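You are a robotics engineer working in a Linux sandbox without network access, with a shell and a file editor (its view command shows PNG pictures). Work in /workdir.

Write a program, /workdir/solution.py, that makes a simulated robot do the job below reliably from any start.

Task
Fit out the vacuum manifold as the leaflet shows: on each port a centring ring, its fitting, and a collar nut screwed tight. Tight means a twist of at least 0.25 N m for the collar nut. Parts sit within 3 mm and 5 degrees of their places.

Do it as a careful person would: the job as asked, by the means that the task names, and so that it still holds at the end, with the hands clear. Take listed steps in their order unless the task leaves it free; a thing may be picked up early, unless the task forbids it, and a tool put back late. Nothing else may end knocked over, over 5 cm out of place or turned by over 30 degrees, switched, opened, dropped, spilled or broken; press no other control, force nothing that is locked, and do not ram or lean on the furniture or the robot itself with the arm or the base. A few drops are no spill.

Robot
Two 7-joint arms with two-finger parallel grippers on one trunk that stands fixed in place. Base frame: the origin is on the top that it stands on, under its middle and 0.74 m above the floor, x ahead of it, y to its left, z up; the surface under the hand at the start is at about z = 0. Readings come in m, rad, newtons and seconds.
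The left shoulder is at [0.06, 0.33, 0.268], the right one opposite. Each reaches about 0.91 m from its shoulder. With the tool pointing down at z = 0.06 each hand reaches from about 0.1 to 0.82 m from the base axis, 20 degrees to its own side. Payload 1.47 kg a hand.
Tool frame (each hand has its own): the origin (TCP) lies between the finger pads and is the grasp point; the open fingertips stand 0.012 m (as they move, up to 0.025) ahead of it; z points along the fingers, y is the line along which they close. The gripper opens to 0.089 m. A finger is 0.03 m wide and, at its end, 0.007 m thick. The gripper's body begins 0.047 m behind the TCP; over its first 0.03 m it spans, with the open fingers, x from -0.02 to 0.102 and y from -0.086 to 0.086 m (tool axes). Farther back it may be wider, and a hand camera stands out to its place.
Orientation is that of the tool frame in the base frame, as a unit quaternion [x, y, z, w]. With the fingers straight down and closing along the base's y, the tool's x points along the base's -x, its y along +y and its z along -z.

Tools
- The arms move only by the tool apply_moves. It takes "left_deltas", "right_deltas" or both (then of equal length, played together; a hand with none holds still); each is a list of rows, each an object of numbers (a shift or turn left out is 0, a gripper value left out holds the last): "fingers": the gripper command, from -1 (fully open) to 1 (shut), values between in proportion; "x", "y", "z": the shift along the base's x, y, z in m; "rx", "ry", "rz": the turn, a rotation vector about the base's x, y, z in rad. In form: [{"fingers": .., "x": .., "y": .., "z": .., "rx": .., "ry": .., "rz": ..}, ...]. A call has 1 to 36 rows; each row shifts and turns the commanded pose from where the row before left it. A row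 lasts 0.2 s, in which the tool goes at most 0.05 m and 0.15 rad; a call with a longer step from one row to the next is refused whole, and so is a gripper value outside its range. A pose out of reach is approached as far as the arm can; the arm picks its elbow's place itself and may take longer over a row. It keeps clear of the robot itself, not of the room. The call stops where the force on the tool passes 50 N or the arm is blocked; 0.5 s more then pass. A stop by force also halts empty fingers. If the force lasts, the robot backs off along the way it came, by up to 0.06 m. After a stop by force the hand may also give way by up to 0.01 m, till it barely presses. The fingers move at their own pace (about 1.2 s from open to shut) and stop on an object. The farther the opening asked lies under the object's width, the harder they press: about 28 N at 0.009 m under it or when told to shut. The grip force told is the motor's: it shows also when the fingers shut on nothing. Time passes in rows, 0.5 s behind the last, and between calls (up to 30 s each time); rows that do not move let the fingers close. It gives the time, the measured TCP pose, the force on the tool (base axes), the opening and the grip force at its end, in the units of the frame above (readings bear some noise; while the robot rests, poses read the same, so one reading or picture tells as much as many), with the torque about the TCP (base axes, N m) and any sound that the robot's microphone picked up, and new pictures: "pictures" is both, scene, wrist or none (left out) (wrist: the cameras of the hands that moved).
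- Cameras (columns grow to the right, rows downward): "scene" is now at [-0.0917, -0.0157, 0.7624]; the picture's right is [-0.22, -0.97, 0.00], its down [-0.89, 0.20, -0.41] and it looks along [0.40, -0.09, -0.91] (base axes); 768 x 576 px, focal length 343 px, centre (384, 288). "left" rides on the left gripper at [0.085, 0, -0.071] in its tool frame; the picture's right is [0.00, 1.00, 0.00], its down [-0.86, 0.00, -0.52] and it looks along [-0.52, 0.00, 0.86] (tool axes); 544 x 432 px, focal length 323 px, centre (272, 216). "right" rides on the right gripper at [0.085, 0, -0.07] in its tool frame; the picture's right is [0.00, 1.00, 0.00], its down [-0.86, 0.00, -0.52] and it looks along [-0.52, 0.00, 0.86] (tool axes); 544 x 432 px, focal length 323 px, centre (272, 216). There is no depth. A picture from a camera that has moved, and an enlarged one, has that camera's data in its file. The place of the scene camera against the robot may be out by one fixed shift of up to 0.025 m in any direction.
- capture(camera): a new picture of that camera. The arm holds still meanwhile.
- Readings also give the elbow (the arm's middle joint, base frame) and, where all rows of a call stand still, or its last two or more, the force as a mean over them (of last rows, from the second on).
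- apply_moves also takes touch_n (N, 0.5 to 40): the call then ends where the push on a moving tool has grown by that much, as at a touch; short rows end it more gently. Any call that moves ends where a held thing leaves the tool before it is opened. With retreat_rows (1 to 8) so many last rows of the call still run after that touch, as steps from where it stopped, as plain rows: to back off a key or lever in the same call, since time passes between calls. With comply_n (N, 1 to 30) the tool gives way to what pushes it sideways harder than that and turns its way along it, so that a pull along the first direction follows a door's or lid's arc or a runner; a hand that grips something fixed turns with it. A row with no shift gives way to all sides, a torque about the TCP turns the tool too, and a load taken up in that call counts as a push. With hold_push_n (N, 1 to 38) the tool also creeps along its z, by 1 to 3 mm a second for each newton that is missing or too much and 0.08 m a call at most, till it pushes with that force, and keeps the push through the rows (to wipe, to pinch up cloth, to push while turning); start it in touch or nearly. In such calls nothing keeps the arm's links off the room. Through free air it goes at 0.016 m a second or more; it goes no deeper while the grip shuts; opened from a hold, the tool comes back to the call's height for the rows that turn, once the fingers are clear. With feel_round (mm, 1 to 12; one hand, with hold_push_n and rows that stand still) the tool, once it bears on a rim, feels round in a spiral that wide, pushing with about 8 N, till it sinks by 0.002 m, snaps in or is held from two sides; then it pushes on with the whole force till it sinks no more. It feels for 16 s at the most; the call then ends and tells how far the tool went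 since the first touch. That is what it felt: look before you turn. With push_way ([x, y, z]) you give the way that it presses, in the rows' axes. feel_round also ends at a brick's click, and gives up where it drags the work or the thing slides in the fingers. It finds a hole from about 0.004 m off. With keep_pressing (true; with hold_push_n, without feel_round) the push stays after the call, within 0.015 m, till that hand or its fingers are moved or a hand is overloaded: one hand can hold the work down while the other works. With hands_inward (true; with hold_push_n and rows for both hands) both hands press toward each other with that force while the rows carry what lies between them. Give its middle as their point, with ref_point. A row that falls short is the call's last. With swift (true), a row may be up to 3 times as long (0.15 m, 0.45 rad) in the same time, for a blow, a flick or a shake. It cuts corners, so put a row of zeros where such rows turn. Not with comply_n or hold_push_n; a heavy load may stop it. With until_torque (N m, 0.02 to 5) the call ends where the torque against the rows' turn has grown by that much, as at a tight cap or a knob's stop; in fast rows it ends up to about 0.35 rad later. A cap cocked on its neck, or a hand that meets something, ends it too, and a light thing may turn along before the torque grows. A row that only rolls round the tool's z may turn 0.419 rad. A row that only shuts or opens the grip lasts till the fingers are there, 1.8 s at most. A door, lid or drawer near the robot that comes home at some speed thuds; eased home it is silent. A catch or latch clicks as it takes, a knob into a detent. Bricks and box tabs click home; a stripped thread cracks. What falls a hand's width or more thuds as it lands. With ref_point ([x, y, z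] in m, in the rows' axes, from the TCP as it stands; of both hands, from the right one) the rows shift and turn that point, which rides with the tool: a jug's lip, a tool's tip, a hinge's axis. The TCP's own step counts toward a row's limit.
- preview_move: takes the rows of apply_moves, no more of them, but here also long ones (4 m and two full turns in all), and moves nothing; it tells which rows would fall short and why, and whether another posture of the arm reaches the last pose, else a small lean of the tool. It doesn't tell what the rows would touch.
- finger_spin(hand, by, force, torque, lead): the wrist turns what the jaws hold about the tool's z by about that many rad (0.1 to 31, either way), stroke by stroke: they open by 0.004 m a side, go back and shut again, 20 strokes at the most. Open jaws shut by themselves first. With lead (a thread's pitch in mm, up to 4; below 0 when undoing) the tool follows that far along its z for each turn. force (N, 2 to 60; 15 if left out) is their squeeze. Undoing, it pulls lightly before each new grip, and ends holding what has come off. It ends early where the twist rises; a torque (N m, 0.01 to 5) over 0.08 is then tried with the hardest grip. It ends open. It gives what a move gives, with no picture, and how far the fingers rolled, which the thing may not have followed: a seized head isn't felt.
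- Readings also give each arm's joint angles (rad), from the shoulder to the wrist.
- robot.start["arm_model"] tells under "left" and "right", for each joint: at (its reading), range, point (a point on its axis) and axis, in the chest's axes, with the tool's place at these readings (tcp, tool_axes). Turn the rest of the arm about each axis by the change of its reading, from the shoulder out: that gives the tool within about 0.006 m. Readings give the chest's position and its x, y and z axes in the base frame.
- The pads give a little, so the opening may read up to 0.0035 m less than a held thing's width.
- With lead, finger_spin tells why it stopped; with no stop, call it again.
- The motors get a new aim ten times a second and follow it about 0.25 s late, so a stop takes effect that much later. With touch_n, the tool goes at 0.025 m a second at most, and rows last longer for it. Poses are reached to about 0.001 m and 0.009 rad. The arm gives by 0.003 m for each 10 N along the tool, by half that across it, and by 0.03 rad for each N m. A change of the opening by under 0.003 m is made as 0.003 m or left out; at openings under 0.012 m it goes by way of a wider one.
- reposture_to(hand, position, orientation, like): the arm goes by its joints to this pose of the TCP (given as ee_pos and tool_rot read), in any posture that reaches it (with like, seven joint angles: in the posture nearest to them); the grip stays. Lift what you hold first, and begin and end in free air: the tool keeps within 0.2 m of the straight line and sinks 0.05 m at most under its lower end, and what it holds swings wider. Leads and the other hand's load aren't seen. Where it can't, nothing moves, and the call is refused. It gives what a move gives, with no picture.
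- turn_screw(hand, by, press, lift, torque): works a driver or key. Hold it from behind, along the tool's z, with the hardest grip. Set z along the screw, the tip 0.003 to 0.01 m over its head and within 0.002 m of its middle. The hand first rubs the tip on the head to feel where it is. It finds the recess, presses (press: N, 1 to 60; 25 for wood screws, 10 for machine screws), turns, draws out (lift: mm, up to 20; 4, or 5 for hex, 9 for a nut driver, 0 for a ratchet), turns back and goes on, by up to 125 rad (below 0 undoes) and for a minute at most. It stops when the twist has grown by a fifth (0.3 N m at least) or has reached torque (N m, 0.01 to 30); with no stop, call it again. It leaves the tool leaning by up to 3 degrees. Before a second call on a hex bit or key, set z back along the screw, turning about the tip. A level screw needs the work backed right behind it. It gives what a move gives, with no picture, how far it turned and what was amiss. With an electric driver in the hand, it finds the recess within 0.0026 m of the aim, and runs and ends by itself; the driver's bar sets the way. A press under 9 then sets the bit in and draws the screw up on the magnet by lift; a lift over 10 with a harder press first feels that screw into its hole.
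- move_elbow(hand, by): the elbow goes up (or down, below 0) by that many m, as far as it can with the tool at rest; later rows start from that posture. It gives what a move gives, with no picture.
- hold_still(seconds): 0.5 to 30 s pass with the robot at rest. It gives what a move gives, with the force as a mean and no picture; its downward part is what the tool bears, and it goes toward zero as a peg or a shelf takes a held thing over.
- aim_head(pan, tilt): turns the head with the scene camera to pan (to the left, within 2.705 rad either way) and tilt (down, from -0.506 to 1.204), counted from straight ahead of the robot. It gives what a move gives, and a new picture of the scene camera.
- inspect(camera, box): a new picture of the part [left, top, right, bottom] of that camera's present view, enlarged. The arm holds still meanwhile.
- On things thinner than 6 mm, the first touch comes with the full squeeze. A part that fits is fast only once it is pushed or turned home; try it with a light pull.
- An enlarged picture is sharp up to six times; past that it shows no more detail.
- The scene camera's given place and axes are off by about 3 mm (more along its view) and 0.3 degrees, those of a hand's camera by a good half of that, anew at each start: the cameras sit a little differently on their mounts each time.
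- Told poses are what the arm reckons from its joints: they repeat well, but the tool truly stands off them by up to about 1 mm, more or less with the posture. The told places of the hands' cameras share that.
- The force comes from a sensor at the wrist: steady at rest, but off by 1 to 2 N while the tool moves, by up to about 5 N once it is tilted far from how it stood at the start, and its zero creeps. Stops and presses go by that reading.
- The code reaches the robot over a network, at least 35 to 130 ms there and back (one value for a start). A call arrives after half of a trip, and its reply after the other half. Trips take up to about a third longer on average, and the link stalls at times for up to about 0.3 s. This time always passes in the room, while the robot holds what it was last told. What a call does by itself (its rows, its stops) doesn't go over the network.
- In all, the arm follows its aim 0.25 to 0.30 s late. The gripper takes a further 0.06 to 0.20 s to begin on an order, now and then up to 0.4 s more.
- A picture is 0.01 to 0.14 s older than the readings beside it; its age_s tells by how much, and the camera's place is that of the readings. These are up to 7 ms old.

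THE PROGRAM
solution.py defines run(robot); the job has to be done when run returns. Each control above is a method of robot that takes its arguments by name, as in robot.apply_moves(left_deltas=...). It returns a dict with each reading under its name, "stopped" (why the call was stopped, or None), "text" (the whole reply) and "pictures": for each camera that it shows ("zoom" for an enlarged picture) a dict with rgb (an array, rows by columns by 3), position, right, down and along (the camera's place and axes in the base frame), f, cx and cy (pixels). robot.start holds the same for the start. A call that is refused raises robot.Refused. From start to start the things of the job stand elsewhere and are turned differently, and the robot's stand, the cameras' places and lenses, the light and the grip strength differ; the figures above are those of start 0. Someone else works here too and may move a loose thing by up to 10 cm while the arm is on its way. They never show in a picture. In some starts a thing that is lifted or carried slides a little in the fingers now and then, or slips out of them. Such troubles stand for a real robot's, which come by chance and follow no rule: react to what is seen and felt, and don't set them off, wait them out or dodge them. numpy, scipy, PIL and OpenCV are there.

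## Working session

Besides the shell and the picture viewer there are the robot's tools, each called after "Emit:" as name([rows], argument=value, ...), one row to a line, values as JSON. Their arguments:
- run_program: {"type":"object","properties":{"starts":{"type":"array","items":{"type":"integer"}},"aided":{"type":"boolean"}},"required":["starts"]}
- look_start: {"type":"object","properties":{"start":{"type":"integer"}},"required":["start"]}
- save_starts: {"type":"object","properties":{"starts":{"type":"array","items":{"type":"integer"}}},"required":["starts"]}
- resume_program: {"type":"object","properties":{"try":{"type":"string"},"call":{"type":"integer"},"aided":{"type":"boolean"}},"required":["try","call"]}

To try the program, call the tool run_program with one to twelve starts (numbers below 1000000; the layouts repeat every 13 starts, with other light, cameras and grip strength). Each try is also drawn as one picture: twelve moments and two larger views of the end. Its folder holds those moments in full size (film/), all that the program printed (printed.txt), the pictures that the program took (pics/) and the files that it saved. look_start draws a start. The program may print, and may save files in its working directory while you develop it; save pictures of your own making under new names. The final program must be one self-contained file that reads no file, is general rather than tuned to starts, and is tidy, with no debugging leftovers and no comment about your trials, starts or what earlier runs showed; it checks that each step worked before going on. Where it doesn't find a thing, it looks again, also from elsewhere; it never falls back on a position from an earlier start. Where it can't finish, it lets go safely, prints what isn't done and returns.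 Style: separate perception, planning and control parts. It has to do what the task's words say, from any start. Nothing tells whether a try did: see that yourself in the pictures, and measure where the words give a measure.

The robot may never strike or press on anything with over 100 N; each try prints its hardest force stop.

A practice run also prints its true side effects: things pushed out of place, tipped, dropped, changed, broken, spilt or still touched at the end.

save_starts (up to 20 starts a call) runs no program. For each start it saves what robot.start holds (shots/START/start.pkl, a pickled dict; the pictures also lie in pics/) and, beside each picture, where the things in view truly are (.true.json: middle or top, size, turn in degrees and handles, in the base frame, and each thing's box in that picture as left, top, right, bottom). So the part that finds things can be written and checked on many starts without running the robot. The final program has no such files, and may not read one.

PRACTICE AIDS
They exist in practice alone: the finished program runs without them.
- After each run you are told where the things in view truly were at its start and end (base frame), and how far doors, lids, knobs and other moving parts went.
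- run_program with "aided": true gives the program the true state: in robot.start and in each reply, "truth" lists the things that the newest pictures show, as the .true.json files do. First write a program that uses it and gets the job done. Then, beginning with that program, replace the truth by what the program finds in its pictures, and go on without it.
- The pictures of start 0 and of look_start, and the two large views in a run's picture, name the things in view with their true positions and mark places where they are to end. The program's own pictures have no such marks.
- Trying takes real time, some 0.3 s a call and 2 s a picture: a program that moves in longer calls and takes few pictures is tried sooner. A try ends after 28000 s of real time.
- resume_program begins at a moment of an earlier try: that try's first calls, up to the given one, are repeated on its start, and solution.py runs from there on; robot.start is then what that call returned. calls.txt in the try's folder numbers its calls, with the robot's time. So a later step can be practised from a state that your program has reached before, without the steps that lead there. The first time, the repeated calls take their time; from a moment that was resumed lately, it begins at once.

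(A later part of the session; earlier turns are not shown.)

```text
truly, at the start (base frame, m): centring ring middle [0.06, -0.08, 0.007], turned 71.0 degrees; vent plug middle [0.35, 0.132, 0.024], turned -2.0 degrees; centring ring middle [0.265, 0.029, 0.007], turned -91.0 degrees; vacuum sensor middle [0.313, -0.046, 0.026], turned 47.0 degrees; centring ring middle [0.095, 0.119, 0.007], turned -166.0 degrees; hose nozzle middle [0.079, -0.157, 0.024], turned -97.0 degrees; collar nut middle [0.326, -0.343, 0.013], turned 173.0 degrees; collar nut middle [0.243, -0.364, 0.013], turned 75.0 degrees; collar nut middle [0.362, -0.182, 0.013], turned -43.0 degrees; leaflet middle [0.535, -0.194, 0.133], turned -93.0 degrees; paddle stirrer middle [0.425, -0.615, 0.09], turned -90.0 degrees; scrap tray middle [0.24, 0.237, 0.018], turned -90.0 degrees; glass kettle middle [0.253, -0.775, 0.07], turned -90.0 degrees; leaflet middle [0.574, -0.775, 0.133], turned -90.0 degrees
truly, at the end (base frame, m): centring ring middle [0.433, -0.09, 0.018], turned -47.0 degrees; vent plug middle [0.35, 0.132, 0.024], turned -2.0 degrees; centring ring middle [0.211, -0.068, 0.079], turned -101.0 degrees; vacuum sensor middle [0.313, -0.046, 0.026], turned 47.0 degrees; centring ring middle [0.211, -0.158, 0.079], turned 153.0 degrees; hose nozzle middle [0.079, -0.157, 0.024], turned -97.0 degrees; collar nut middle [0.326, -0.343, 0.013], turned 173.0 degrees; collar nut middle [0.243, -0.364, 0.013], turned 75.0 degrees; collar nut middle [0.362, -0.182, 0.013], turned -43.0 degrees; stirrer gland middle [0.212, -0.519, 0.077], turned -90.0 degrees; hand nut middle [0.21, 0.468, 0.084], turned -90.0 degrees; stem thermometer middle [0.15, -0.519, 0.049], turned -90.0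 degrees; pump cover middle [0.21, 0.422, 0.077], turned -90.0 degrees; bearing plate middle [0.21, 0.422, 0.061], turned -90.0 degrees; thermometer pocket middle [0.088, -0.519, 0.05], turned -90.0 degrees; hand nut middle [0.21, 0.376, 0.084], turned -90.0 degrees
ok  -> . +<ring [194.5, -112.6, 19.7] ax[-0.956, -0.02, -0.293] l0.80 s0.49> -ring
Trying again: there is no clear way for the hand.
[999 #748] > back_off 
[999 #749]    look  -> . 
Trying again: there is no clear way for the hand.
[999 #749] > back_off 
[999 #750]    look  -> . 
Trying again: there is no clear way for the hand.
[999 #750] > back_off 
[999 #751]    look  -> . 
Trying again: there is no clear way for the hand.
[999 #751] > back_off 
[999 #752]    look  -> . 
Trying again: there is no clear way for the hand.
[999 #752] > back_off 
[999 #754]    look  -> . 
Trying again: there is no clear way for the hand.
[999 #754] > back_off 
[999 #755]    look  -> . 
Trying again: there is no clear way for the hand.
[999 #755] > back_off 
[999 #756]    look  -> . 
Trying again: there is no clear way for the hand.
[999 #756] > back_off 
[999 #758]    look  -> . +<ring [193.8, -113.5, 19.9] ax[-0.93, 0.016, -0.367] l0.79 s0.55> -ring
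Trying again: there is no clear way for the hand.
[999 #758] > back_off 
[999 #759]    look  -> . 
Trying again: there is no clear way for the hand.
[999 #759] > back_off 
[999 #762]    look  -> . +<ring [194.5, -110.8, 19.7] ax[-0.958, -0.046, -0.283] l0.74 s0.56> -ring
Trying again: there is no clear way for the hand.
[999 #762] > back_off 
[999 #763]    look  -> . 
Trying again: there is no clear way for the hand.
[999 #763] > back_off 
[999 #764]    look  -> . 
Trying again: there is no clear way for the hand.
[999 #764] > back_off 
[999 #765]    look  -> . 
Trying again: there is no clear way for the hand.
[999 #765] > back_off 
[999 #766]    look  -> . 
Trying again: there is no clear way for the hand.
[999 #766] > back_off 
[999 #767]    look  -> . 
Trying again: there is no clear way for the hand.
[999 #767] > back_off 
[999 #769]    look  -> . 
Trying again: there is no clear way for the hand.
[999 #769] > back_off 
[999 #770]    look  -> . 
Trying again: there is no clear way for the hand.
[999 #770] > back_off 
[999 #771]    look  -> . 
Trying again: there is no clear way for the hand.
[999 #771] > back_off 
[999 #772]    look  -> . 
Trying again: there is no clear way for the hand.
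[999 #772] > back_off 
[999 #773]    look  -> . 
Stopped: too many steps went wrong.
[999 #773] > finish 
Not done: the centring ring on HOSE, the vent plug on VENT, the vacuum sensor on GAUGE, the hose nozzle on HOSE, the collar nut on VENT, the collar nut on GAUGE, the collar nut on HOSE.
sim 1056.9 real 1083 cpu 133 calls 775 pics 288

start 7: the program ran to its end; ended at 648 s after 260 calls; force stops 0; side effects: none; picture: runs/011_start7/film.png
truly, at the start (base frame, m): centring ring middle [0.35, -0.035, 0.007], turned -161.0 degrees; vent plug middle [0.363, -0.218, 0.024], turned -19.0 degrees; centring ring middle [0.359, 0.029, 0.007], turned 57.0 degrees; vacuum sensor middle [0.211, 0.076, 0.026], turned -31.0 degrees; centring ring middle [0.026, 0.097, 0.007], turned -108.0 degrees; hose nozzle middle [0.266, 0.18, 0.024], turned -34.0 degrees; collar nut middle [0.155, -0.128, 0.013], turned 26.0 degrees; collar nut middle [0.328, -0.302, 0.013], turned -35.0 degrees; collar nut middle [0.499, -0.359, 0.013], turned 167.0 degrees; leaflet middle [0.529, -0.09, 0.133], turned -94.0 degrees; stirrer gland middle [0.262, -0.469, 0.077], turned -90.0 degrees; stem thermometer middle [0.2, -0.469, 0.049], turned -90.0 degrees; scrap tray middle [0.29, 0.287, 0.018], turned -90.0 degrees; paddle stirrer middle [0.475, -0.565, 0.09], turned -90.0 degrees; leaflet middle [0.539, 0.472, 0.133], turned -90.0 degrees; gland cap middle [0.3, -0.58, 0.007], turned -90.0 degrees
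truly, at the end (base frame, m): vent plug middle [0.261, -0.019, 0.106], turned 11.0 degrees; vacuum sensor middle [0.26, -0.109, 0.108], turned -51.0 degrees; hose nozzle middle [0.26, -0.198, 0.106], turned -66.0 degrees; collar nut middle [0.26, -0.108, 0.08], turned -6.0 degrees; collar nut middle [0.26, -0.018, 0.08], turned -18.0 degrees; collar nut middle [0.26, -0.198, 0.08], turned 166.0 degrees; hand nut middle [0.26, 0.518, 0.084], turned -90.0 degrees; stirrer gland middle [0.262, -0.469, 0.077], turned -90.0 degrees; stem thermometer middle [0.2, -0.469, 0.049], turned -90.0 degrees; pump cover middle [0.26, 0.472, 0.077], turned -90.0 degrees; hand nut middle [0.26, 0.426, 0.084], turned -90.0 degrees; bearing plate middle [0.26, 0.472, 0.061], turned -90.0 degrees; wear plate middle [0.26, 0.472, 0.052], turned -90.0 degrees; thermometer pocket middle [0.138, -0.469, 0.05], turned -90.0 degrees; glass kettle middle [0.303, -0.725, 0.07], turned -90.0 degrees; gland cap middle [0.3, -0.58, 0.007], turned -90.0 degrees
rolled: 2.409
[498 #225]      strokes: 3
[498 #225]    spin left 25.0000 0.4500 -> True tcp[259.3, -107.9, 95.3] F[0.2, 0.1, 0.1] op0.0749 sq0.1
[500 #227]    uppermost 1 -> <nut [260.4, -107.9, 65.9] ax[-0.005, 0.0, 1.0] l0.79 s0.94> home[260.1, -108.1]
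[500 #227] > pick_up [<nut [497.8, -359.3, 0.0] ax[0.0, 0.0, 1.0] l0.96 s0.86>]
[514 #233]    approach 0.0640 -> <goal right [497.8, -359.3, 29.6] st[-0.07, 0.44, 0.03, 0.0, 0.0, -2.38] c0.25> 
[514 #234]    look  -> . -nut
[514 #234]    confirm <nut [497.4, -359.0, 0.0] ax[0.0, 0.0, 1.0] l0.96 s0.86> -> None 
[519 #237]    confirm <nut [497.4, -359.0, 0.0] ax[0.0, 0.0, 1.0] l0.96 s0.86> -> None 
[521 #238]    grip right <nut [497.2, -359.1, 0.0] ax[0.0, 0.0, 1.0] l0.96 s0.86> -> True tcp[497.0, -359.2, 29.8] F[0.5, 0.2, 0.5] op0.0496 sq27.6 held<nut [497.2, -359.0, 0.0] ax[0.001, -0.001, 1.0] l1.00 s1.00>
[522 #239] > put_on 2
[526 #241]    approach 0.0640 -> <goal right [260.1, -198.4, 96.8] st[0.58, 0.24, 0.1, 0.0, -0.0, -2.15] c0.00> 
[526 #242]    find_held <pose [260.4, -198.5, 209.9]> <nut [-0.2, 0.0, 29.8] ax[-0.003, -0.0, -1.0] l1.00 s1.00> 0.0496 -> <nut [-0.0, -0.0, 29.8] ax[-0.003, 0.0, -1.0] l1.00 s0.76> 
[526 #242]    line_up 2 <nozzle [260.1, -198.1, 82.0] ax[0.0, 0.0, 1.0] l1.00 s1.00> -> <nozzle [259.5, -199.6, 82.0] ax[0.0, 0.0, 1.0] l0.84 s0.80> 
[533 #245]    lower_onto <nozzle [259.5, -199.6, 82.0] ax[0.0, 0.0, 1.0] l0.84 s0.80> -> True tcp[259.2, -200.0, 103.3] F[0.9, 0.7, -2.2] op0.0493 sq26.8 held<nut [259.1, -199.9, 73.5] ax[0.004, 0.001, 1.0] l1.00 s1.00>
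[536 #248]    uppermost 2 -> <nut [259.3, -198.9, 72.3] ax[0.004, -0.001, 1.0] l0.85 s0.97> home[260.1, -198.1]
[536 #248] > turn_nut 2 <nut [259.3, -198.9, 72.3] ax[0.004, -0.001, 1.0] l0.85 s0.97> 1
[539 #251]    approach 0.0640 -> <goal right [260.1, -198.1, 101.9] st[0.58, 0.24, 0.1, 0.0, 0.0, -2.15] c0.00> 
[612 #254]      fingers rolled: 16.93
[612 #254]      strokes: 6
[612 #254]    spin right 25.0000 0.4500 -> False tcp[259.4, -198.6, 97.3] F[0.4, 0.2, 0.4] op0.0736 sq0.1
[640 #255]    STOP finger_spin the twist at the wrist rose to the torque asked for
[640 #255]      fingers rolled: 2.548
[640 #255]      strokes: 3
[640 #255]    spin right 25.0000 0.4500 -> True tcp[259.4, -198.7, 96.7] F[0.4, 0.3, 0.4] op0.0739 sq0.1
[642 #257]    uppermost 2 -> <nut [259.2, -199.2, 66.2] ax[0.004, -0.001, 1.0] l0.80 s0.94> home[260.1, -198.1]
[642 #257] > finish 
The manifold is fitted out.
sim 648.1 real 652 cpu 25 calls 260 pics 64

start 8: the program ran to its end; ended at 727 s after 320 calls; force stops 0; side effects: none; picture: runs/011_start8/film.png
truly, at the start (base frame, m): centring ring middle [0.347, -0.041, 0.007], turned 88.0 degrees; vent plug middle [0.443, 0.181, 0.024], turned 10.0 degrees; centring ring middle [0.403, -0.047, 0.007], turned 3.0 degrees; vacuum sensor middle [0.347, 0.046, 0.026], turned -8.0 degrees; centring ring middle [0.289, 0.182, 0.007], turned 11.0 degrees; hose nozzle middle [0.145, -0.093, 0.024], turned -59.0 degrees; collar nut middle [0.4, -0.15, 0.013], turned 120.0 degrees; collar nut middle [0.144, -0.188, 0.013], turned 71.0 degrees; collar nut middle [0.323, -0.334, 0.013], turned -71.0 degrees; stirrer gland middle [0.262, -0.469, 0.077], turned -90.0 degrees; stem thermometer middle [0.2, -0.469, 0.049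], turned -90.0 degrees; leaflet middle [0.56, -0.173, 0.133], turned -91.0 degrees; paddle stirrer middle [0.475, -0.565, 0.09], turned -90.0 degrees; gland cap middle [0.3, -0.58, 0.007], turned -90.0 degrees; scrap tray middle [0.29, 0.287, 0.018], turned -90.0 degrees
truly, at the end (base frame, m): vent plug middle [0.26, -0.018, 0.106], turned -35.0 degrees; vacuum sensor middle [0.26, -0.108, 0.108], turned -28.0 degrees; hose nozzle middle [0.261, -0.197, 0.106], turned -49.0 degrees; collar nut middle [0.26, -0.018, 0.08], turned 118.0 degrees; collar nut middle [0.26, -0.198, 0.08], turned -101.0 degrees; collar nut middle [0.26, -0.108, 0.08], turned -53.0 degrees; hand nut middle [0.26, 0.518, 0.084], turned -90.0 degrees; stirrer gland middle [0.262, -0.469, 0.077], turned -90.0 degrees; stem thermometer middle [0.2, -0.469, 0.049], turned -90.0 degrees; pump cover middle [0.26, 0.472, 0.077], turned -90.0 degrees; hand nut middle [0.26, 0.426, 0.084], turned -90.0 degrees; bearing plate middle [0.26, 0.472, 0.061], turned -90.0 degrees; wear plate middle [0.26, 0.472, 0.052], turned -90.0 degrees; thermometer pocket middle [0.138, -0.469, 0.05], turned -90.0 degrees; glass kettle middle [0.303, -0.725, 0.07], turned -90.0 degrees; gland cap middle [0.3, -0.58, 0.007], turned -90.0 degrees
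 0.0640 -> <goal right [377.9, -368.1, 31.5] st[-0.12, 0.32, 0.03, -0.23, -0.07, 1.86] c-0.06> 
[594 #286] > lose <nut [379.4, -377.8, 4.3] ax[0.033, -0.192, 0.981] l1.00 s1.00>
[596 #290]    look  -> . +<nut [380.3, -378.2, 0.0] ax[0.0, 0.0, 1.0] l0.81 s0.88> -nut
[596 #290] > pick_up [<nut [380.3, -378.2, 0.0] ax[0.0, 0.0, 1.0] l0.81 s0.88>]
[600 #293]    approach 0.0640 -> <goal right [380.3, -378.2, 29.6] st[-0.15, 0.32, 0.03, 0.0, 0.0, 2.07] c0.02> 
[600 #294]    look  -> . 
[600 #294]    confirm <nut [380.5, -378.4, 0.0] ax[0.0, 0.0, 1.0] l0.81 s0.88> -> None 
[605 #297]    confirm <nut [380.5, -378.2, 0.0] ax[0.0, 0.0, 1.0] l0.81 s0.88> -> None 
[607 #298]    grip right <nut [380.4, -378.3, 0.0] ax[0.0, 0.0, 1.0] l0.81 s0.88> -> True tcp[380.2, -378.3, 29.8] F[1.1, 0.1, 0.8] op0.0496 sq27.6 held<nut [380.3, -378.3, -0.0] ax[-0.003, -0.001, 1.0] l1.00 s1.00>
[608 #299] > put_on 2
[612 #301]    approach 0.0640 -> <goal right [260.4, -197.5, 96.8] st[0.58, 0.24, 0.1, 0.0, 0.0, 1.68] c0.00> 
[612 #302]    find_held <pose [260.4, -197.0, 210.0]> <nut [-0.1, 0.0, 29.8] ax[0.002, 0.0, -1.0] l1.00 s1.00> 0.0496 -> <nut [-0.3, 0.4, 29.8] ax[0.002, 0.0, -1.0] l1.00 s0.84> 
[612 #302]    line_up 2 <nozzle [260.4, -197.5, 82.0] ax[0.0, 0.0, 1.0] l1.00 s1.00> -> <nozzle [260.4, -196.3, 82.0] ax[0.0, 0.0, 1.0] l0.93 s0.70> 
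[618 #305]    lower_onto <nozzle [260.4, -196.3, 82.0] ax[0.0, 0.0, 1.0] l0.93 s0.70> -> True tcp[259.6, -197.1, 104.6] F[0.9, -0.6, 1.3] op0.0492 sq25.4 held<nut [260.0, -197.1, 74.8] ax[0.001, 0.003, 1.0] l1.00 s1.00>
[621 #308]    uppermost 2 -> <nut [260.5, -197.5, 71.9] ax[-0.008, 0.005, 1.0] l0.86 s0.94> home[260.4, -197.5]
[621 #308] > turn_nut 2 <nut [260.5, -197.5, 71.9] ax[-0.008, 0.005, 1.0] l0.86 s0.94> 1
[624 #311]    approach 0.0640 -> <goal right [260.4, -197.5, 101.5] st[0.58, 0.24, 0.1, 0.0, 0.0, 1.69] c0.00> 
[690 #314]      fingers rolled: 15.533
[690 #314]      strokes: 6
[690 #314]    spin right 25.0000 0.4500 -> False tcp[260.3, -198.4, 95.9] F[1.1, 0.4, 0.8] op0.0736 sq0.1
[718 #315]    STOP finger_spin the twist at the wrist rose to the torque asked for
[718 #315]      fingers rolled: 2.932
[718 #315]      strokes: 3
[718 #315]    spin right 25.0000 0.4500 -> True tcp[259.8, -197.9, 94.7] F[1.0, 0.5, 1.0] op0.074 sq0.1
[720 #317]    uppermost 2 -> <nut [259.6, -197.1, 66.0] ax[0.011, 0.001, 1.0] l0.79 s0.94> home[260.4, -197.5]
[720 #317] > finish 
The manifold is fitted out.
sim 726.6 real 744 cpu 28 calls 320 pics 83

start 9: the program ran to its end; ended at 862 s after 440 calls; force stops 0; side effects: none; picture: runs/011_start9/film.png
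truly, at the start (base frame, m): centring ring middle [0.297, 0.067, 0.007], turned 179.0 degrees; vent plug middle [0.373, -0.06, 0.024], turned -174.0 degrees; centring ring middle [0.082, -0.026, 0.007], turned 63.0 degrees; vacuum sensor middle [0.429, 0.207, 0.026], turned 170.0 degrees; centring ring middle [0.134, -0.179, 0.007], turned 50.0 degrees; hose nozzle middle [0.275, 0.167, 0.024], turned 53.0 degrees; collar nut middle [0.331, -0.156, 0.013], turned 71.0 degrees; collar nut middle [0.257, -0.318, 0.013], turned 80.0 degrees; collar nut middle [0.17, -0.045, 0.013], turned -20.0 degrees; paddle stirrer middle [0.475, -0.565, 0.09], turned -90.0 degrees; leaflet middle [0.549, -0.068, 0.133], turned -90.0 degrees; gland cap middle [0.3, -0.58, 0.007], turned -90.0 degrees; glass kettle middle [0.303, -0.725, 0.07], turned -90.0 degrees; leaflet middle [0.624, -0.725, 0.133], turned -90.0 degrees
truly, at the end (base frame, m): vent plug middle [0.261, -0.018, 0.106], turned -151.0 degrees; vacuum sensor middle [0.261, -0.108, 0.108], turned 161.0 degrees; hose nozzle middle [0.261, -0.198, 0.106], turned 22.0 degrees; collar nut middle [0.26, -0.198, 0.08], turned 125.0 degrees; collar nut middle [0.26, -0.108, 0.08], turned 95.0 degrees; collar nut middle [0.26, -0.018, 0.08], turned -92.0 degrees; hand nut middle [0.26, 0.518, 0.084], turned -90.0 degrees; stirrer gland middle [0.262, -0.469, 0.077], turned -90.0 degrees; stem thermometer middle [0.2, -0.469, 0.049], turned -90.0 degrees; pump cover middle [0.26, 0.472, 0.077], turned -90.0 degrees; hand nut middle [0.26, 0.426, 0.084], turned -90.0 degrees; bearing plate middle [0.26, 0.472, 0.061], turned -90.0 degrees; wear plate middle [0.26, 0.472, 0.052], turned -90.0 degrees; thermometer pocket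 middle [0.138, -0.469, 0.05], turned -90.0 degrees; glass kettle middle [0.303, -0.725, 0.07], turned -90.0 degrees; gland cap middle [0.3, -0.58, 0.007], turned -90.0 degrees
8.623
[710 #409]      strokes: 8
[710 #409]    spin left 25.0000 0.4500 -> True tcp[259.5, -108.6, 95.7] F[0.4, -0.2, -0.6] op0.0735 sq0.1
[712 #411]    uppermost 1 -> <nut [259.9, -108.5, 66.4] ax[-0.003, -0.002, 1.0] l0.79 s0.89> home[259.6, -108.7]
[712 #411] > pick_up [<nut [329.6, -157.9, 0.0] ax[0.0, 0.0, 1.0] l0.84 s0.85>]
[715 #413]    approach 0.0640 -> <goal left [329.6, -157.9, 29.6] st[-1.07, 0.56, 0.03, 0.0, 0.0, -2.08] c0.04> 
[715 #414]    look  -> . -nut
[715 #414]    confirm <nut [330.8, -157.2, 0.0] ax[0.0, 0.0, 1.0] l0.84 s0.85> -> None 
[720 #417]    confirm <nut [330.8, -157.2, 0.0] ax[0.0, 0.0, 1.0] l0.84 s0.85> -> None 
[722 #418]    grip left <nut [330.8, -157.0, 0.0] ax[0.0, 0.0, 1.0] l0.84 s0.85> -> True tcp[330.5, -157.0, 30.1] F[0.1, -0.3, 0.2] op0.0499 sq27.5 held<nut [330.8, -156.9, 0.0] ax[-0.0, -0.002, 1.0] l1.00 s1.00>
[723 #419] > put_on 2
[728 #422]    approach 0.0640 -> <goal left [259.6, -198.9, 97.1] st[-1.21, 0.57, 0.1, 0.0, 0.0, -0.88] c0.00> 
[728 #423]    find_held <pose [259.5, -198.8, 210.5]> <nut [-0.2, 0.0, 30.1] ax[-0.002, -0.0, -1.0] l1.00 s1.00> 0.0499 -> <nut [-0.6, 0.1, 30.1] ax[-0.002, -0.0, -1.0] l1.00 s0.82> 
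[728 #423]    line_up 2 <nozzle [259.8, -198.7, 82.0] ax[0.0, 0.0, 1.0] l1.00 s1.00> -> <nozzle [260.9, -199.0, 82.0] ax[0.0, 0.0, 1.0] l0.91 s0.73> 
[736 #427]    lower_onto <nozzle [260.9, -199.0, 82.0] ax[0.0, 0.0, 1.0] l0.91 s0.73> -> True tcp[259.5, -199.6, 104.1] F[0.0, -1.2, -3.0] op0.0496 sq27.1 held<nut [259.8, -198.9, 74.0] ax[-0.003, -0.003, 1.0] l1.00 s1.00>
[739 #430]    uppermost 2 -> <nut [259.8, -198.2, 72.5] ax[0.004, -0.003, 1.0] l0.84 s0.90> home[259.8, -198.7]
[739 #430] > turn_nut 2 <nut [259.8, -198.2, 72.5] ax[0.004, -0.003, 1.0] l0.84 s0.90> 1
[741 #432]    approach 0.0640 -> <goal left [259.8, -198.7, 102.1] st[-1.21, 0.57, 0.1, 0.0, 0.0, -0.88] c0.00> 
[814 #435]      fingers rolled: 18.151
[814 #435]      strokes: 7
[814 #435]    spin left 25.0000 0.4500 -> False tcp[259.9, -198.4, 95.6] F[0.2, -0.5, -0.3] op0.0741 sq0.1
[853 #436]    STOP finger_spin the twist at the wrist rose to the torque asked for
[853 #436]      fingers rolled: 3.002
[853 #436]      strokes: 4
[853 #436]    spin left 25.0000 0.4500 -> True tcp[260.1, -198.5, 95.7] F[0.1, -0.5, 0.0] op0.0735 sq0.0
[855 #438]    uppermost 2 -> <nut [259.5, -198.2, 66.5] ax[0.001, -0.005, 1.0] l0.81 s0.91> home[259.8, -198.7]
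[855 #438] > finish 
The manifold is fitted out.
sim 862.5 real 898 cpu 53 calls 440 pics 121

start 10: the program ran to its end; ended at 661 s after 254 calls; force stops 0; side effects: none; picture: runs/011_start10/film.png
truly, at the start (base frame, m): centring ring middle [0.22, 0.18, 0.007], turned -8.0 degrees; vent plug middle [0.292, 0.12, 0.024], turned -82.0 degrees; centring ring middle [0.355, 0.013, 0.007], turned 112.0 degrees; vacuum sensor middle [0.152, 0.115, 0.026], turned -34.0 degrees; centring ring middle [0.138, 0.054, 0.007], turned -97.0 degrees; hose nozzle middle [0.164, -0.016, 0.024], turned -62.0 degrees; collar nut middle [0.361, -0.073, 0.013], turned -9.0 degrees; collar nut middle [0.38, -0.181, 0.013], turned 166.0 degrees; collar nut middle [0.132, -0.167, 0.013], turned 17.0 degrees; leaflet middle [0.566, -0.133, 0.133], turned -85.0 degrees; scrap tray middle [0.29, 0.287, 0.018], turned -90.0 degrees; hand nut middle [0.26, 0.426, 0.084], turned -90.0 degrees; leaflet middle [0.539, 0.472, 0.133], turned -90.0 degrees; stirrer gland middle [0.262, -0.469, 0.077], turned -90.0 degrees; pump cover middle [0.26, 0.472, 0.077], turned -90.0 degrees; bearing plate middle [0.26, 0.472, 0.061], turned -90.0 degrees
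truly, at the end (base frame, m): vent plug middle [0.259, -0.018, 0.106], turned -92.0 degrees; vacuum sensor middle [0.26, -0.108, 0.108], turned -64.0 degrees; centring ring middle [0.26, -0.108, 0.079], turned -88.0 degrees; hose nozzle middle [0.26, -0.198, 0.106], turned -103.0 degrees; collar nut middle [0.26, -0.108, 0.08], turned -44.0 degrees; collar nut middle [0.26, -0.018, 0.08], turned 128.0 degrees; collar nut middle [0.26, -0.198, 0.08], turned -29.0 degrees; hand nut middle [0.26, 0.518, 0.084], turned -90.0 degrees; stirrer gland middle [0.262, -0.469, 0.077], turned -90.0 degrees; stem thermometer middle [0.2, -0.469, 0.049], turned -90.0 degrees; pump cover middle [0.26, 0.472, 0.077], turned -90.0 degrees; hand nut middle [0.26, 0.426, 0.084], turned -90.0 degrees; bearing plate middle [0.26, 0.472, 0.061], turned -90.0 degrees; wear plate middle [0.26, 0.472, 0.052], turned -90.0 degrees; thermometer pocket middle [0.138, -0.469, 0.05], turned -90.0 degrees; glass kettle middle [0.303, -0.725, 0.07], turned -90.0 degrees
  approach 0.0640 -> <goal right [326.1, -329.3, 31.2] st[0.0, 0.27, 0.03, 0.04, 0.24, -0.18] c-0.64> 
[509 #222] > lose <nut [329.7, -329.6, -0.2] ax[0.002, -0.0, 1.0] l1.00 s1.00>
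[512 #226]    look  -> . +<nut [330.3, -329.9, 0.0] ax[0.0, 0.0, 1.0] l0.95 s0.83> -nut
[512 #226] > pick_up [<nut [330.3, -329.9, 0.0] ax[0.0, 0.0, 1.0] l0.95 s0.83>]
[516 #229]    approach 0.0640 -> <goal right [330.3, -329.9, 29.6] st[0.0, 0.27, 0.03, 0.0, 0.0, -0.17] c0.02> 
[516 #230]    look  -> . 
[516 #230]    confirm <nut [330.3, -330.0, 0.0] ax[0.0, 0.0, 1.0] l0.95 s0.83> -> None 
[520 #233]    confirm <nut [330.3, -330.0, 0.0] ax[0.0, 0.0, 1.0] l0.95 s0.83> -> None 
[522 #234]    grip right <nut [330.2, -330.0, 0.0] ax[0.0, 0.0, 1.0] l0.95 s0.83> -> True tcp[329.8, -330.2, 29.9] F[-0.5, 0.1, 0.7] op0.05 sq27.7 held<nut [330.1, -330.2, -0.0] ax[-0.0, -0.0, 1.0] l1.00 s1.00>
[524 #235] > put_on 2
[527 #237]    approach 0.0640 -> <goal right [259.6, -198.8, 96.9] st[0.58, 0.24, 0.1, 0.0, -0.0, 0.29] c0.00> 
[527 #238]    find_held <pose [259.8, -198.5, 210.5]> <nut [0.3, 0.0, 29.9] ax[0.002, 0.0, -1.0] l1.00 s1.00> 0.0500 -> <nut [-0.4, 0.4, 29.9] ax[0.002, -0.0, -1.0] l1.00 s0.77> 
[527 #238]    line_up 2 <nozzle [259.8, -198.6, 82.0] ax[0.0, 0.0, 1.0] l1.00 s1.00> -> <nozzle [260.0, -198.5, 82.0] ax[0.0, 0.0, 1.0] l0.91 s0.71> 
[535 #241]    lower_onto <nozzle [260.0, -198.5, 82.0] ax[0.0, 0.0, 1.0] l0.91 s0.71> -> True tcp[259.9, -198.0, 103.0] F[1.0, 0.1, -2.4] op0.05 sq27.8 held<nut [259.9, -198.6, 73.1] ax[-0.001, 0.001, 1.0] l1.00 s1.00>
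[538 #244]    uppermost 2 -> <nut [259.8, -198.4, 72.0] ax[0.006, 0.009, 1.0] l0.85 s0.90> home[259.8, -198.6]
[538 #244] > turn_nut 2 <nut [259.8, -198.4, 72.0] ax[0.006, 0.009, 1.0] l0.85 s0.90> 1
[540 #246]    approach 0.0640 -> <goal right [259.8, -198.6, 101.6] st[0.58, 0.24, 0.1, 0.0, 0.0, 0.29] c0.00> 
[616 #249]      fingers rolled: 19.373
[616 #249]      strokes: 7
[616 #249]    spin right 25.0000 0.4500 -> False tcp[259.6, -198.0, 95.8] F[0.4, -0.4, 0.8] op0.0745 sq0.1
[653 #250]    STOP finger_spin the twist at the wrist rose to the torque asked for
[653 #250]      fingers rolled: 3.176
[653 #250]      strokes: 4
[653 #250]    spin right 25.0000 0.4500 -> True tcp[259.5, -198.0, 95.1] F[0.4, -0.4, 0.7] op0.0749 sq0.1
[655 #252]    uppermost 2 -> <nut [259.7, -197.8, 66.2] ax[0.009, -0.001, 1.0] l0.78 s0.93> home[259.8, -198.6]
[655 #252] > finish 
The manifold is fitted out.
sim 660.6 real 683 cpu 25 calls 254 pics 63

start 11: the program ran to its end; ended at 685 s after 278 calls; force stops 0; side effects: none; picture: runs/011_start11/film.png
truly, at the start (base frame, m): centring ring middle [0.399, -0.063, 0.007], turned -87.0 degrees; vent plug middle [0.166, 0.112, 0.024], turned 148.0 degrees; centring ring middle [0.392, 0.019, 0.007], turned 65.0 degrees; vacuum sensor middle [0.191, 0.183, 0.026], turned 127.0 degrees; centring ring middle [0.47, 0.17, 0.007], turned 52.0 degrees; hose nozzle middle [0.153, -0.039, 0.024], turned 149.0 degrees; collar nut middle [0.212, -0.32, 0.013], turned 175.0 degrees; collar nut middle [0.365, -0.298, 0.013], turned -16.0 degrees; collar nut middle [0.342, -0.161, 0.013], turned -153.0 degrees; paddle stirrer middle [0.475, -0.565, 0.09], turned -90.0 degrees; scrap tray middle [0.29, 0.287, 0.018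], turned -90.0 degrees; leaflet middle [0.579, -0.107, 0.133], turned -91.0 degrees; hand nut middle [0.26, 0.426, 0.084], turned -90.0 degrees; leaflet middle [0.624, -0.725, 0.133], turned -90.0 degrees
truly, at the end (base frame, m): vent plug middle [0.261, -0.017, 0.106], turned 145.0 degrees; vacuum sensor middle [0.26, -0.108, 0.108], turned 101.0 degrees; hose nozzle middle [0.26, -0.198, 0.106], turned 108.0 degrees; collar nut middle [0.26, -0.198, 0.08], turned -152.0 degrees; collar nut middle [0.26, -0.018, 0.08], turned 13.0 degrees; collar nut middle [0.26, -0.108, 0.08], turned -132.0 degrees; hand nut middle [0.26, 0.518, 0.084], turned -90.0 degrees; stirrer gland middle [0.262, -0.469, 0.077], turned -90.0 degrees; stem thermometer middle [0.2, -0.469, 0.049], turned -90.0 degrees; pump cover middle [0.26, 0.472, 0.077], turned -90.0 degrees; hand nut middle [0.26, 0.426, 0.084], turned -90.0 degrees; bearing plate middle [0.26, 0.472, 0.061], turned -90.0 degrees; wear plate middle [0.26, 0.472, 0.052], turned -90.0 degrees; thermometer pocket middle [0.138, -0.469, 0.05], turned -90.0 degrees; glass kettle middle [0.303, -0.725, 0.07], turned -90.0 degrees; gland cap middle [0.3, -0.58, 0.007], turned -90.0 degrees
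[211.0, -319.9, 30.8] F[0.2, 0.2, 0.9] op0.0501 sq27.3 held<nut [214.5, -318.7, 0.0] ax[-0.001, 0.003, 1.0] l1.00 s1.00>
[552 #243] > set_down left
[556 #245]    approach 0.0640 -> <goal left [388.1, -163.2, 30.8] st[-0.98, 0.59, 0.03, -0.23, -0.11, 2.03] c-0.67> 
[560 #247] > lose <nut [389.5, -160.6, 0.4] ax[0.001, -0.003, 1.0] l1.00 s1.00>
[563 #251]    look  -> . +<nut [389.6, -161.6, -0.0] ax[0.0, 0.0, 1.0] l0.94 s0.91> -nut
[563 #251] > pick_up [<nut [389.6, -161.6, -0.0] ax[0.0, 0.0, 1.0] l0.94 s0.91>]
[566 #253]    approach 0.0640 -> <goal left [389.6, -161.6, 29.6] st[-0.98, 0.59, 0.03, 0.0, 0.0, 2.03] c0.02> 
[566 #254]    look  -> . 
[566 #254]    confirm <nut [389.4, -162.0, -0.0] ax[0.0, 0.0, 1.0] l0.94 s0.91> -> None 
[571 #257]    confirm <nut [389.4, -162.0, -0.0] ax[0.0, 0.0, 1.0] l0.94 s0.91> -> None 
[573 #258]    grip left <nut [389.6, -161.8, -0.0] ax[0.0, 0.0, 1.0] l0.94 s0.91> -> True tcp[389.2, -162.3, 29.3] F[0.1, -0.7, 0.0] op0.0501 sq28.2 held<nut [389.4, -161.7, 0.0] ax[0.003, -0.002, 1.0] l1.00 s1.00>
[575 #259] > put_on 2
[578 #261]    approach 0.0640 -> <goal left [261.1, -197.8, 96.3] st[-1.21, 0.56, 0.1, 0.0, 0.0, 2.08] c0.00> 
[578 #262]    find_held <pose [261.2, -198.1, 209.4]> <nut [0.6, 0.0, 29.3] ax[0.002, -0.0, -1.0] l1.00 s1.00> 0.0501 -> <nut [0.7, -0.2, 29.3] ax[0.002, -0.0, -1.0] l1.00 s0.86> 
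[578 #262]    line_up 2 <nozzle [261.5, -197.3, 82.0] ax[0.0, 0.0, 1.0] l1.00 s1.00> -> <nozzle [261.7, -197.0, 82.0] ax[0.0, 0.0, 1.0] l0.89 s0.81> 
[586 #266]    lower_onto <nozzle [261.7, -197.0, 82.0] ax[0.0, 0.0, 1.0] l0.89 s0.81> -> True tcp[261.2, -197.3, 102.7] F[0.2, -0.8, -2.3] op0.0501 sq27.9 held<nut [261.5, -196.6, 73.4] ax[0.002, -0.0, 1.0] l1.00 s1.00>
[589 #269]    uppermost 2 -> <nut [261.3, -197.5, 71.6] ax[0.004, 0.007, 1.0] l0.81 s0.94> home[261.5, -197.3]
[589 #269] > turn_nut 2 <nut [261.3, -197.5, 71.6] ax[0.004, 0.007, 1.0] l0.81 s0.94> 1
[591 #271]    approach 0.0640 -> <goal left [261.5, -197.3, 101.3] st[-1.21, 0.56, 0.1, 0.0, 0.0, 2.08] c0.00> 
[676 #274]    STOP finger_spin the twist at the wrist rose to the torque asked for
[676 #274]      fingers rolled: 18.989
[676 #274]      strokes: 8
[676 #274]    spin left 25.0000 0.4500 -> True tcp[261.2, -197.3, 95.8] F[-0.1, -0.5, 0.1] op0.0748 sq0.0
[678 #276]    uppermost 2 -> <nut [261.8, -196.3, 66.1] ax[0.003, -0.008, 1.0] l0.81 s0.93> home[261.5, -197.3]
[678 #276] > finish 
The manifold is fitted out.
sim 685.2 real 694 cpu 26 calls 278 pics 69

start 12: the program ran to its end; ended at 598 s after 316 calls; force stops 2, the hardest at 78 N; side effects: none; picture: runs/011_start12/film.png
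truly, at the start (base frame, m): centring ring middle [0.442, -0.124, 0.007], turned 45.0 degrees; vent plug middle [0.145, -0.173, 0.024], turned -38.0 degrees; centring ring middle [0.367, -0.146, 0.007], turned 59.0 degrees; vacuum sensor middle [0.216, -0.223, 0.026], turned -79.0 degrees; centring ring middle [0.13, -0.061, 0.007], turned -97.0 degrees; hose nozzle middle [0.325, -0.322, 0.024], turned 44.0 degrees; collar nut middle [0.372, -0.584, 0.013], turned -154.0 degrees; collar nut middle [0.085, -0.571, 0.013], turned 155.0 degrees; collar nut middle [0.195, -0.419, 0.013], turned -56.0 degrees; thermometer pocket middle [0.138, -0.769, 0.05], turned -90.0 degrees; stem thermometer middle [0.2, -0.769, 0.049], turned -90.0 degrees; leaflet middle [0.539, 0.172, 0.133], turned -90.0 degrees; stirrer gland middle [0.262, -0.769, 0.077], turned -90.0 degrees; hand nut middle [0.26, 0.126, 0.084], turned -90.0 degrees; scrap tray middle [0.29, -0.013, 0.018], turned -90.0 degrees; pump cover middle [0.26, 0.172, 0.077], turned -90.0 degrees
truly, at the end (base frame, m): centring ring middle [0.26, -0.408, 0.079], turned -5.0 degrees; vent plug middle [0.261, -0.319, 0.105], turned -104.0 degrees; centring ring middle [0.26, -0.319, 0.079], turned 28.0 degrees; vacuum sensor middle [0.26, -0.408, 0.108], turned -139.0 degrees; centring ring middle [0.26, -0.498, 0.079], turned -51.0 degrees; hose nozzle middle [0.261, -0.498, 0.106], turned -47.0 degrees; collar nut middle [0.26, -0.318, 0.08], turned -171.0 degrees; collar nut middle [0.26, -0.408, 0.08], turned -166.0 degrees; collar nut middle [0.195, -0.419, 0.013], turned -56.0 degrees; hand nut middle [0.26, 0.218, 0.084], turned -90.0 degrees
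 <nut [260.3, -317.0, 66.0] ax[0.0, -0.005, 1.0] l0.77 s0.93> home[260.4, -317.8]
[459 #286] > pick_up [<nut [84.5, -570.0, 0.0] ax[0.0, 0.0, 1.0] l0.95 s0.86>,<nut [196.5, -421.2, 0.0] ax[0.0, 0.0, 1.0] l0.86 s0.88>]
[464 #288]    approach 0.0640 -> <goal right [84.5, -570.0, 29.6] st[-1.47, 0.24, 0.03, 0.0, 0.0, -1.15] c0.07> 
[464 #289]    look  -> . -nut
[464 #289]    confirm <nut [85.4, -570.7, 0.0] ax[0.0, 0.0, 1.0] l0.95 s0.86> -> None 
[468 #292]    confirm <nut [85.4, -570.7, 0.0] ax[0.0, 0.0, 1.0] l0.95 s0.86> -> None 
[470 #293]    grip right <nut [85.3, -570.8, 0.0] ax[0.0, 0.0, 1.0] l0.95 s0.86> -> True tcp[85.3, -570.9, 29.4] F[0.2, -0.7, 0.9] op0.0493 sq27.6 held<nut [85.4, -570.9, 0.0] ax[0.0, 0.0, 1.0] l1.00 s1.00>
[472 #294] > put_on 1
[475 #296]    approach 0.0640 -> <goal right [260.7, -407.9, 96.4] st[-0.37, 0.22, 0.1, 0.0, 0.0, -1.2] c0.00> 
[475 #297]    find_held <pose [260.8, -407.7, 214.0]> <nut [-0.1, 0.0, 29.4] ax[0.0, 0.0, -1.0] l1.00 s1.00> 0.0493 -> <nut [0.3, 0.1, 29.4] ax[0.0, -0.0, -1.0] l1.00 s0.77> 
[475 #297]    line_up 1 <sensor [260.7, -407.8, 82.0] ax[0.0, 0.0, 1.0] l1.00 s1.00> -> <sensor [260.4, -408.0, 82.0] ax[0.0, 0.0, 1.0] l0.88 s0.93> 
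[486 #303]    lower_onto <sensor [260.4, -408.0, 82.0] ax[0.0, 0.0, 1.0] l0.88 s0.93> -> True tcp[260.3, -407.8, 102.8] F[2.6, -1.3, -3.6] op0.0493 sq27.3 held<nut [260.3, -408.1, 73.4] ax[-0.003, -0.0, 1.0] l1.00 s1.00>
[490 #306]    uppermost 1 -> <nut [260.8, -407.3, 72.2] ax[-0.002, -0.004, 1.0] l0.76 s0.92> home[260.7, -407.8]
[490 #306] > turn_nut 1 <nut [260.8, -407.3, 72.2] ax[-0.002, -0.004, 1.0] l0.76 s0.92> 1
[492 #308]    approach 0.0640 -> <goal right [260.7, -407.8, 101.8] st[-0.37, 0.22, 0.1, 0.0, 0.0, -1.2] c0.00> 
[566 #311]      fingers rolled: 17.628
[566 #311]      strokes: 7
[566 #311]    spin right 25.0000 0.4500 -> False tcp[260.2, -408.0, 96.2] F[0.5, -0.2, 0.6] op0.0736 sq0.1
[591 #312]    STOP finger_spin the twist at the wrist rose to the torque asked for
[591 #312]      fingers rolled: 1.571
[591 #312]      strokes: 3
[591 #312]    spin right 25.0000 0.4500 -> True tcp[260.6, -408.3, 95.5] F[0.3, -0.4, 0.7] op0.0739 sq0.0
[593 #314]    uppermost 1 -> <nut [260.8, -407.1, 66.2] ax[0.002, -0.004, 1.0] l0.80 s0.90> home[260.7, -407.8]
[593 #314] > pick_up [<nut [196.5, -421.2, 0.0] ax[0.0, 0.0, 1.0] l0.86 s0.88>]
Stopped: no hand can get at the collar nut.
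[593 #314] > finish 
Not done: the collar nut on HOSE.
sim 597.6 real 635 cpu 32 calls 316 pics 84
```

```bash
cd /workdir && for s in 5 12; do echo "== $s"; grep -v PREVIEW runs/011_start$s/printed.txt | grep -B5 -A3 "STOP apply" | cut -c1-210; done; for s in 0 3 4 5 7 8 9 10 11 12; do echo "-- $s: $(grep -h 'Trying\|heard' runs/011_start$s/printed.txt | cut -c1-90 | tr '\n' '|')"; done
```

```text
== 5
[224 #161]    grip right <sensor [355.7, -39.8, -0.0] ax[0.0, 0.0, 1.0] l0.96 s0.92> -> True tcp[355.2, -40.4, 46.0] F[0.1, 0.1, -0.1] op0.0267 sq27.7 held<sensor [355.6, -40.2, -0.0] ax[-0.002, -0.006, 1.0] l1
[226 #162] > put_on 1
[228 #164]    approach 0.0410 -> <goal right [259.8, -108.0, 128.0] st[0.84, 0.3, 0.13, 0.0, 0.0, -1.19] c0.00> 
[228 #165]    find_held <pose [260.2, -108.3, 181.2]> <sensor [0.3, 0.0, 46.0] ax[-0.001, 0.0, -1.0] l1.00 s1.00> 0.0267 -> <sensor [-0.3, -0.4, 46.0] ax[-0.001, -0.0, -1.0] l1.00 s0.89> 
[228 #165]    line_up 1 <ring [260.0, -108.1, 72.0] ax[0.0, 0.0, 1.0] l1.00 s1.00> -> <ring [260.1, -107.6, 72.0] ax[0.0, 0.0, 1.0] l0.79 s0.90> 
[233 #167]    STOP apply_moves stopped in row 11 (right hand): the force on the tool passed its limit at 50 N (the readings are from after the stop); the commanded pose is now the measured one
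Trying again: stopped in row 11 (right hand): the force on the tool passed its limit at 50 N (the readings are from after the stop); the commanded pose is now the measured one.
[233 #167] > back_off 
[237 #170]    look  -> . -sensor
--
[306 #222]    approach 0.0640 -> <goal right [371.3, -113.1, 29.6] st[0.61, 0.38, 0.03, 0.0, 0.0, -1.31] c0.04> 
[306 #223]    look  -> . -nozzle
[306 #223]    confirm <nut [371.6, -112.8, 0.0] ax[0.0, 0.0, 1.0] l0.95 s0.88> -> None 
[310 #226]    confirm <nut [371.6, -112.8, 0.0] ax[0.0, 0.0, 1.0] l0.95 s0.88> -> None 
[312 #227]    grip right <nut [371.7, -112.4, 0.0] ax[0.0, 0.0, 1.0] l0.95 s0.88> -> True tcp[370.7, -112.6, 30.0] F[0.2, 0.8, -0.5] op0.0499 sq28.0 held<nut [371.2, -113.0, 0.0] ax[0.0, 0.0, 1.0] l1.00 s1.00>
[314 #228]    STOP apply_moves stopped in row 5 (right hand): the held thing left the tool; the commanded pose is now the measured one
Trying again: stopped in row 5 (right hand): the held thing left the tool; the commanded pose is now the measured one.
[314 #228] > back_off 
[315 #230]    find_held <pose [371.8, -112.2, 90.8]> <nut [0.6, 0.0, 30.0] ax[0.0, 0.0, -1.0] l1.00 s1.00> 0.0000 -> <nut [2.8, 2.0, 29.6] ax[-0.314, 0.0, -0.95] l1.00 s0.33> 
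== 12
[106 #77]    look  -> . -ring
[106 #77]    confirm <ring [130.2, -59.8, 0.0] ax[0.0, 0.0, 1.0] l0.98 s0.97> -> None 
[110 #80]    confirm <ring [130.2, -59.8, 0.0] ax[0.0, 0.0, 1.0] l0.98 s0.97> -> None 
[112 #81]    grip right <ring [130.4, -60.3, 0.0] ax[0.0, 0.0, 1.0] l0.98 s0.97> -> True tcp[130.7, -60.1, 28.0] F[0.1, -0.4, 1.2] op0.0325 sq3.0 held<ring [130.4, -60.1, 0.0] ax[0.0, 0.0, 1.0] l1.00 s1.00>
[113 #82] > put_on 2
[117 #85]    STOP apply_moves stopped in row 10 (right hand): the held thing left the tool; the commanded pose is now the measured one
[117 #85]      heard: thud
Trying again: stopped in row 10 (right hand): the held thing left the tool; the commanded pose is now the measured one.
[117 #85] > back_off 
--
[300 #233] > put_on 0
[304 #235]    approach 0.0640 -> <goal right [260.6, -318.0, 96.5] st[0.06, 0.2, 0.1, 0.01, 0.0, -0.93] c0.00> 
[304 #236]    find_held <pose [260.6, -318.4, 208.3]> <nut [-0.1, 0.0, 29.5] ax[-0.007, -0.0, -1.0] l1.00 s1.00> 0.0493 -> <nut [-0.1, -0.1, 29.5] ax[-0.007, 0.0, -1.0] l1.00 s0.79> 
[304 #236]    line_up 0 <plug [260.4, -317.8, 82.0] ax[0.0, 0.0, 1.0] l1.00 s1.00> -> <plug [260.9, -317.2, 82.0] ax[0.0, 0.0, 1.0] l0.90 s0.86> 
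[312 #241]    lower_onto <plug [260.9, -317.2, 82.0] ax[0.0, 0.0, 1.0] l0.90 s0.86> -> False tcp[260.4, -317.6, 106.7] F[0.8, -0.4, -2.4] op0.0487 sq27.4 held<nut [260.2, -317.4, 77.2] ax[0.003, 0.002, 1.0] l1.
[313 #242]    STOP apply_moves stopped in row 3 (right hand): the force on the tool passed its limit at 57 N (the readings are from after the stop); the commanded pose is now the measured one
Trying again: stopped in row 3 (right hand): the force on the tool passed its limit at 57 N (the readings are from after the stop); the commanded pose is now the measured one.
[313 #242] > back_off 
[315 #245]    look  -> . -nut
[315 #245] > set_down right
[316 #247]    STOP apply_moves stopped in row 4 (right hand): the force on the tool passed its limit at 78 N (the readings are from after the stop); the commanded pose is now the measured one
[318 #248] > put_on 0
Trying again: the right arm fell short of its goal.
[320 #250] > back_off 
-- 0: 
-- 3: 
-- 4: 
-- 5: Trying again: stopped in row 11 (right hand): the force on the tool passed its limit at 50|Trying again: stopped in row 5 (right hand): the held thing left the tool; the commanded p|
-- 7: Trying again: the collar nut is no longer where it was.|
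-- 8: Trying again: stopped in row 5 (right hand): the held thing left the tool; the commanded p|Trying again: the collar nut is no longer where it was.|Trying again: stopped in row 4 (right hand): the held thing left the tool; the commanded p|
-- 9: Trying again: stopped in row 7 (left hand): the held thing left the tool; the commanded po|Trying again: the centring ring would not go down on its seat.|Trying again: the centring ring is no longer where it was.|[290 #208]      heard: thud|Trying again: stopped in row 8 (right hand): the held thing left the tool; the commanded p|[406 #305]      heard: thud|Trying again: stopped in row 9 (right hand): the held thing left the tool; the commanded p|
-- 10: 
-- 11: Trying again: stopped in row 4 (right hand): the held thing left the tool; the commanded p|
-- 12: [117 #85]      heard: thud|Trying again: stopped in row 10 (right hand): the held thing left the tool; the commanded |Trying again: stopped in row 3 (right hand): the force on the tool passed its limit at 57 |Trying again: the right arm fell short of its goal.|
```

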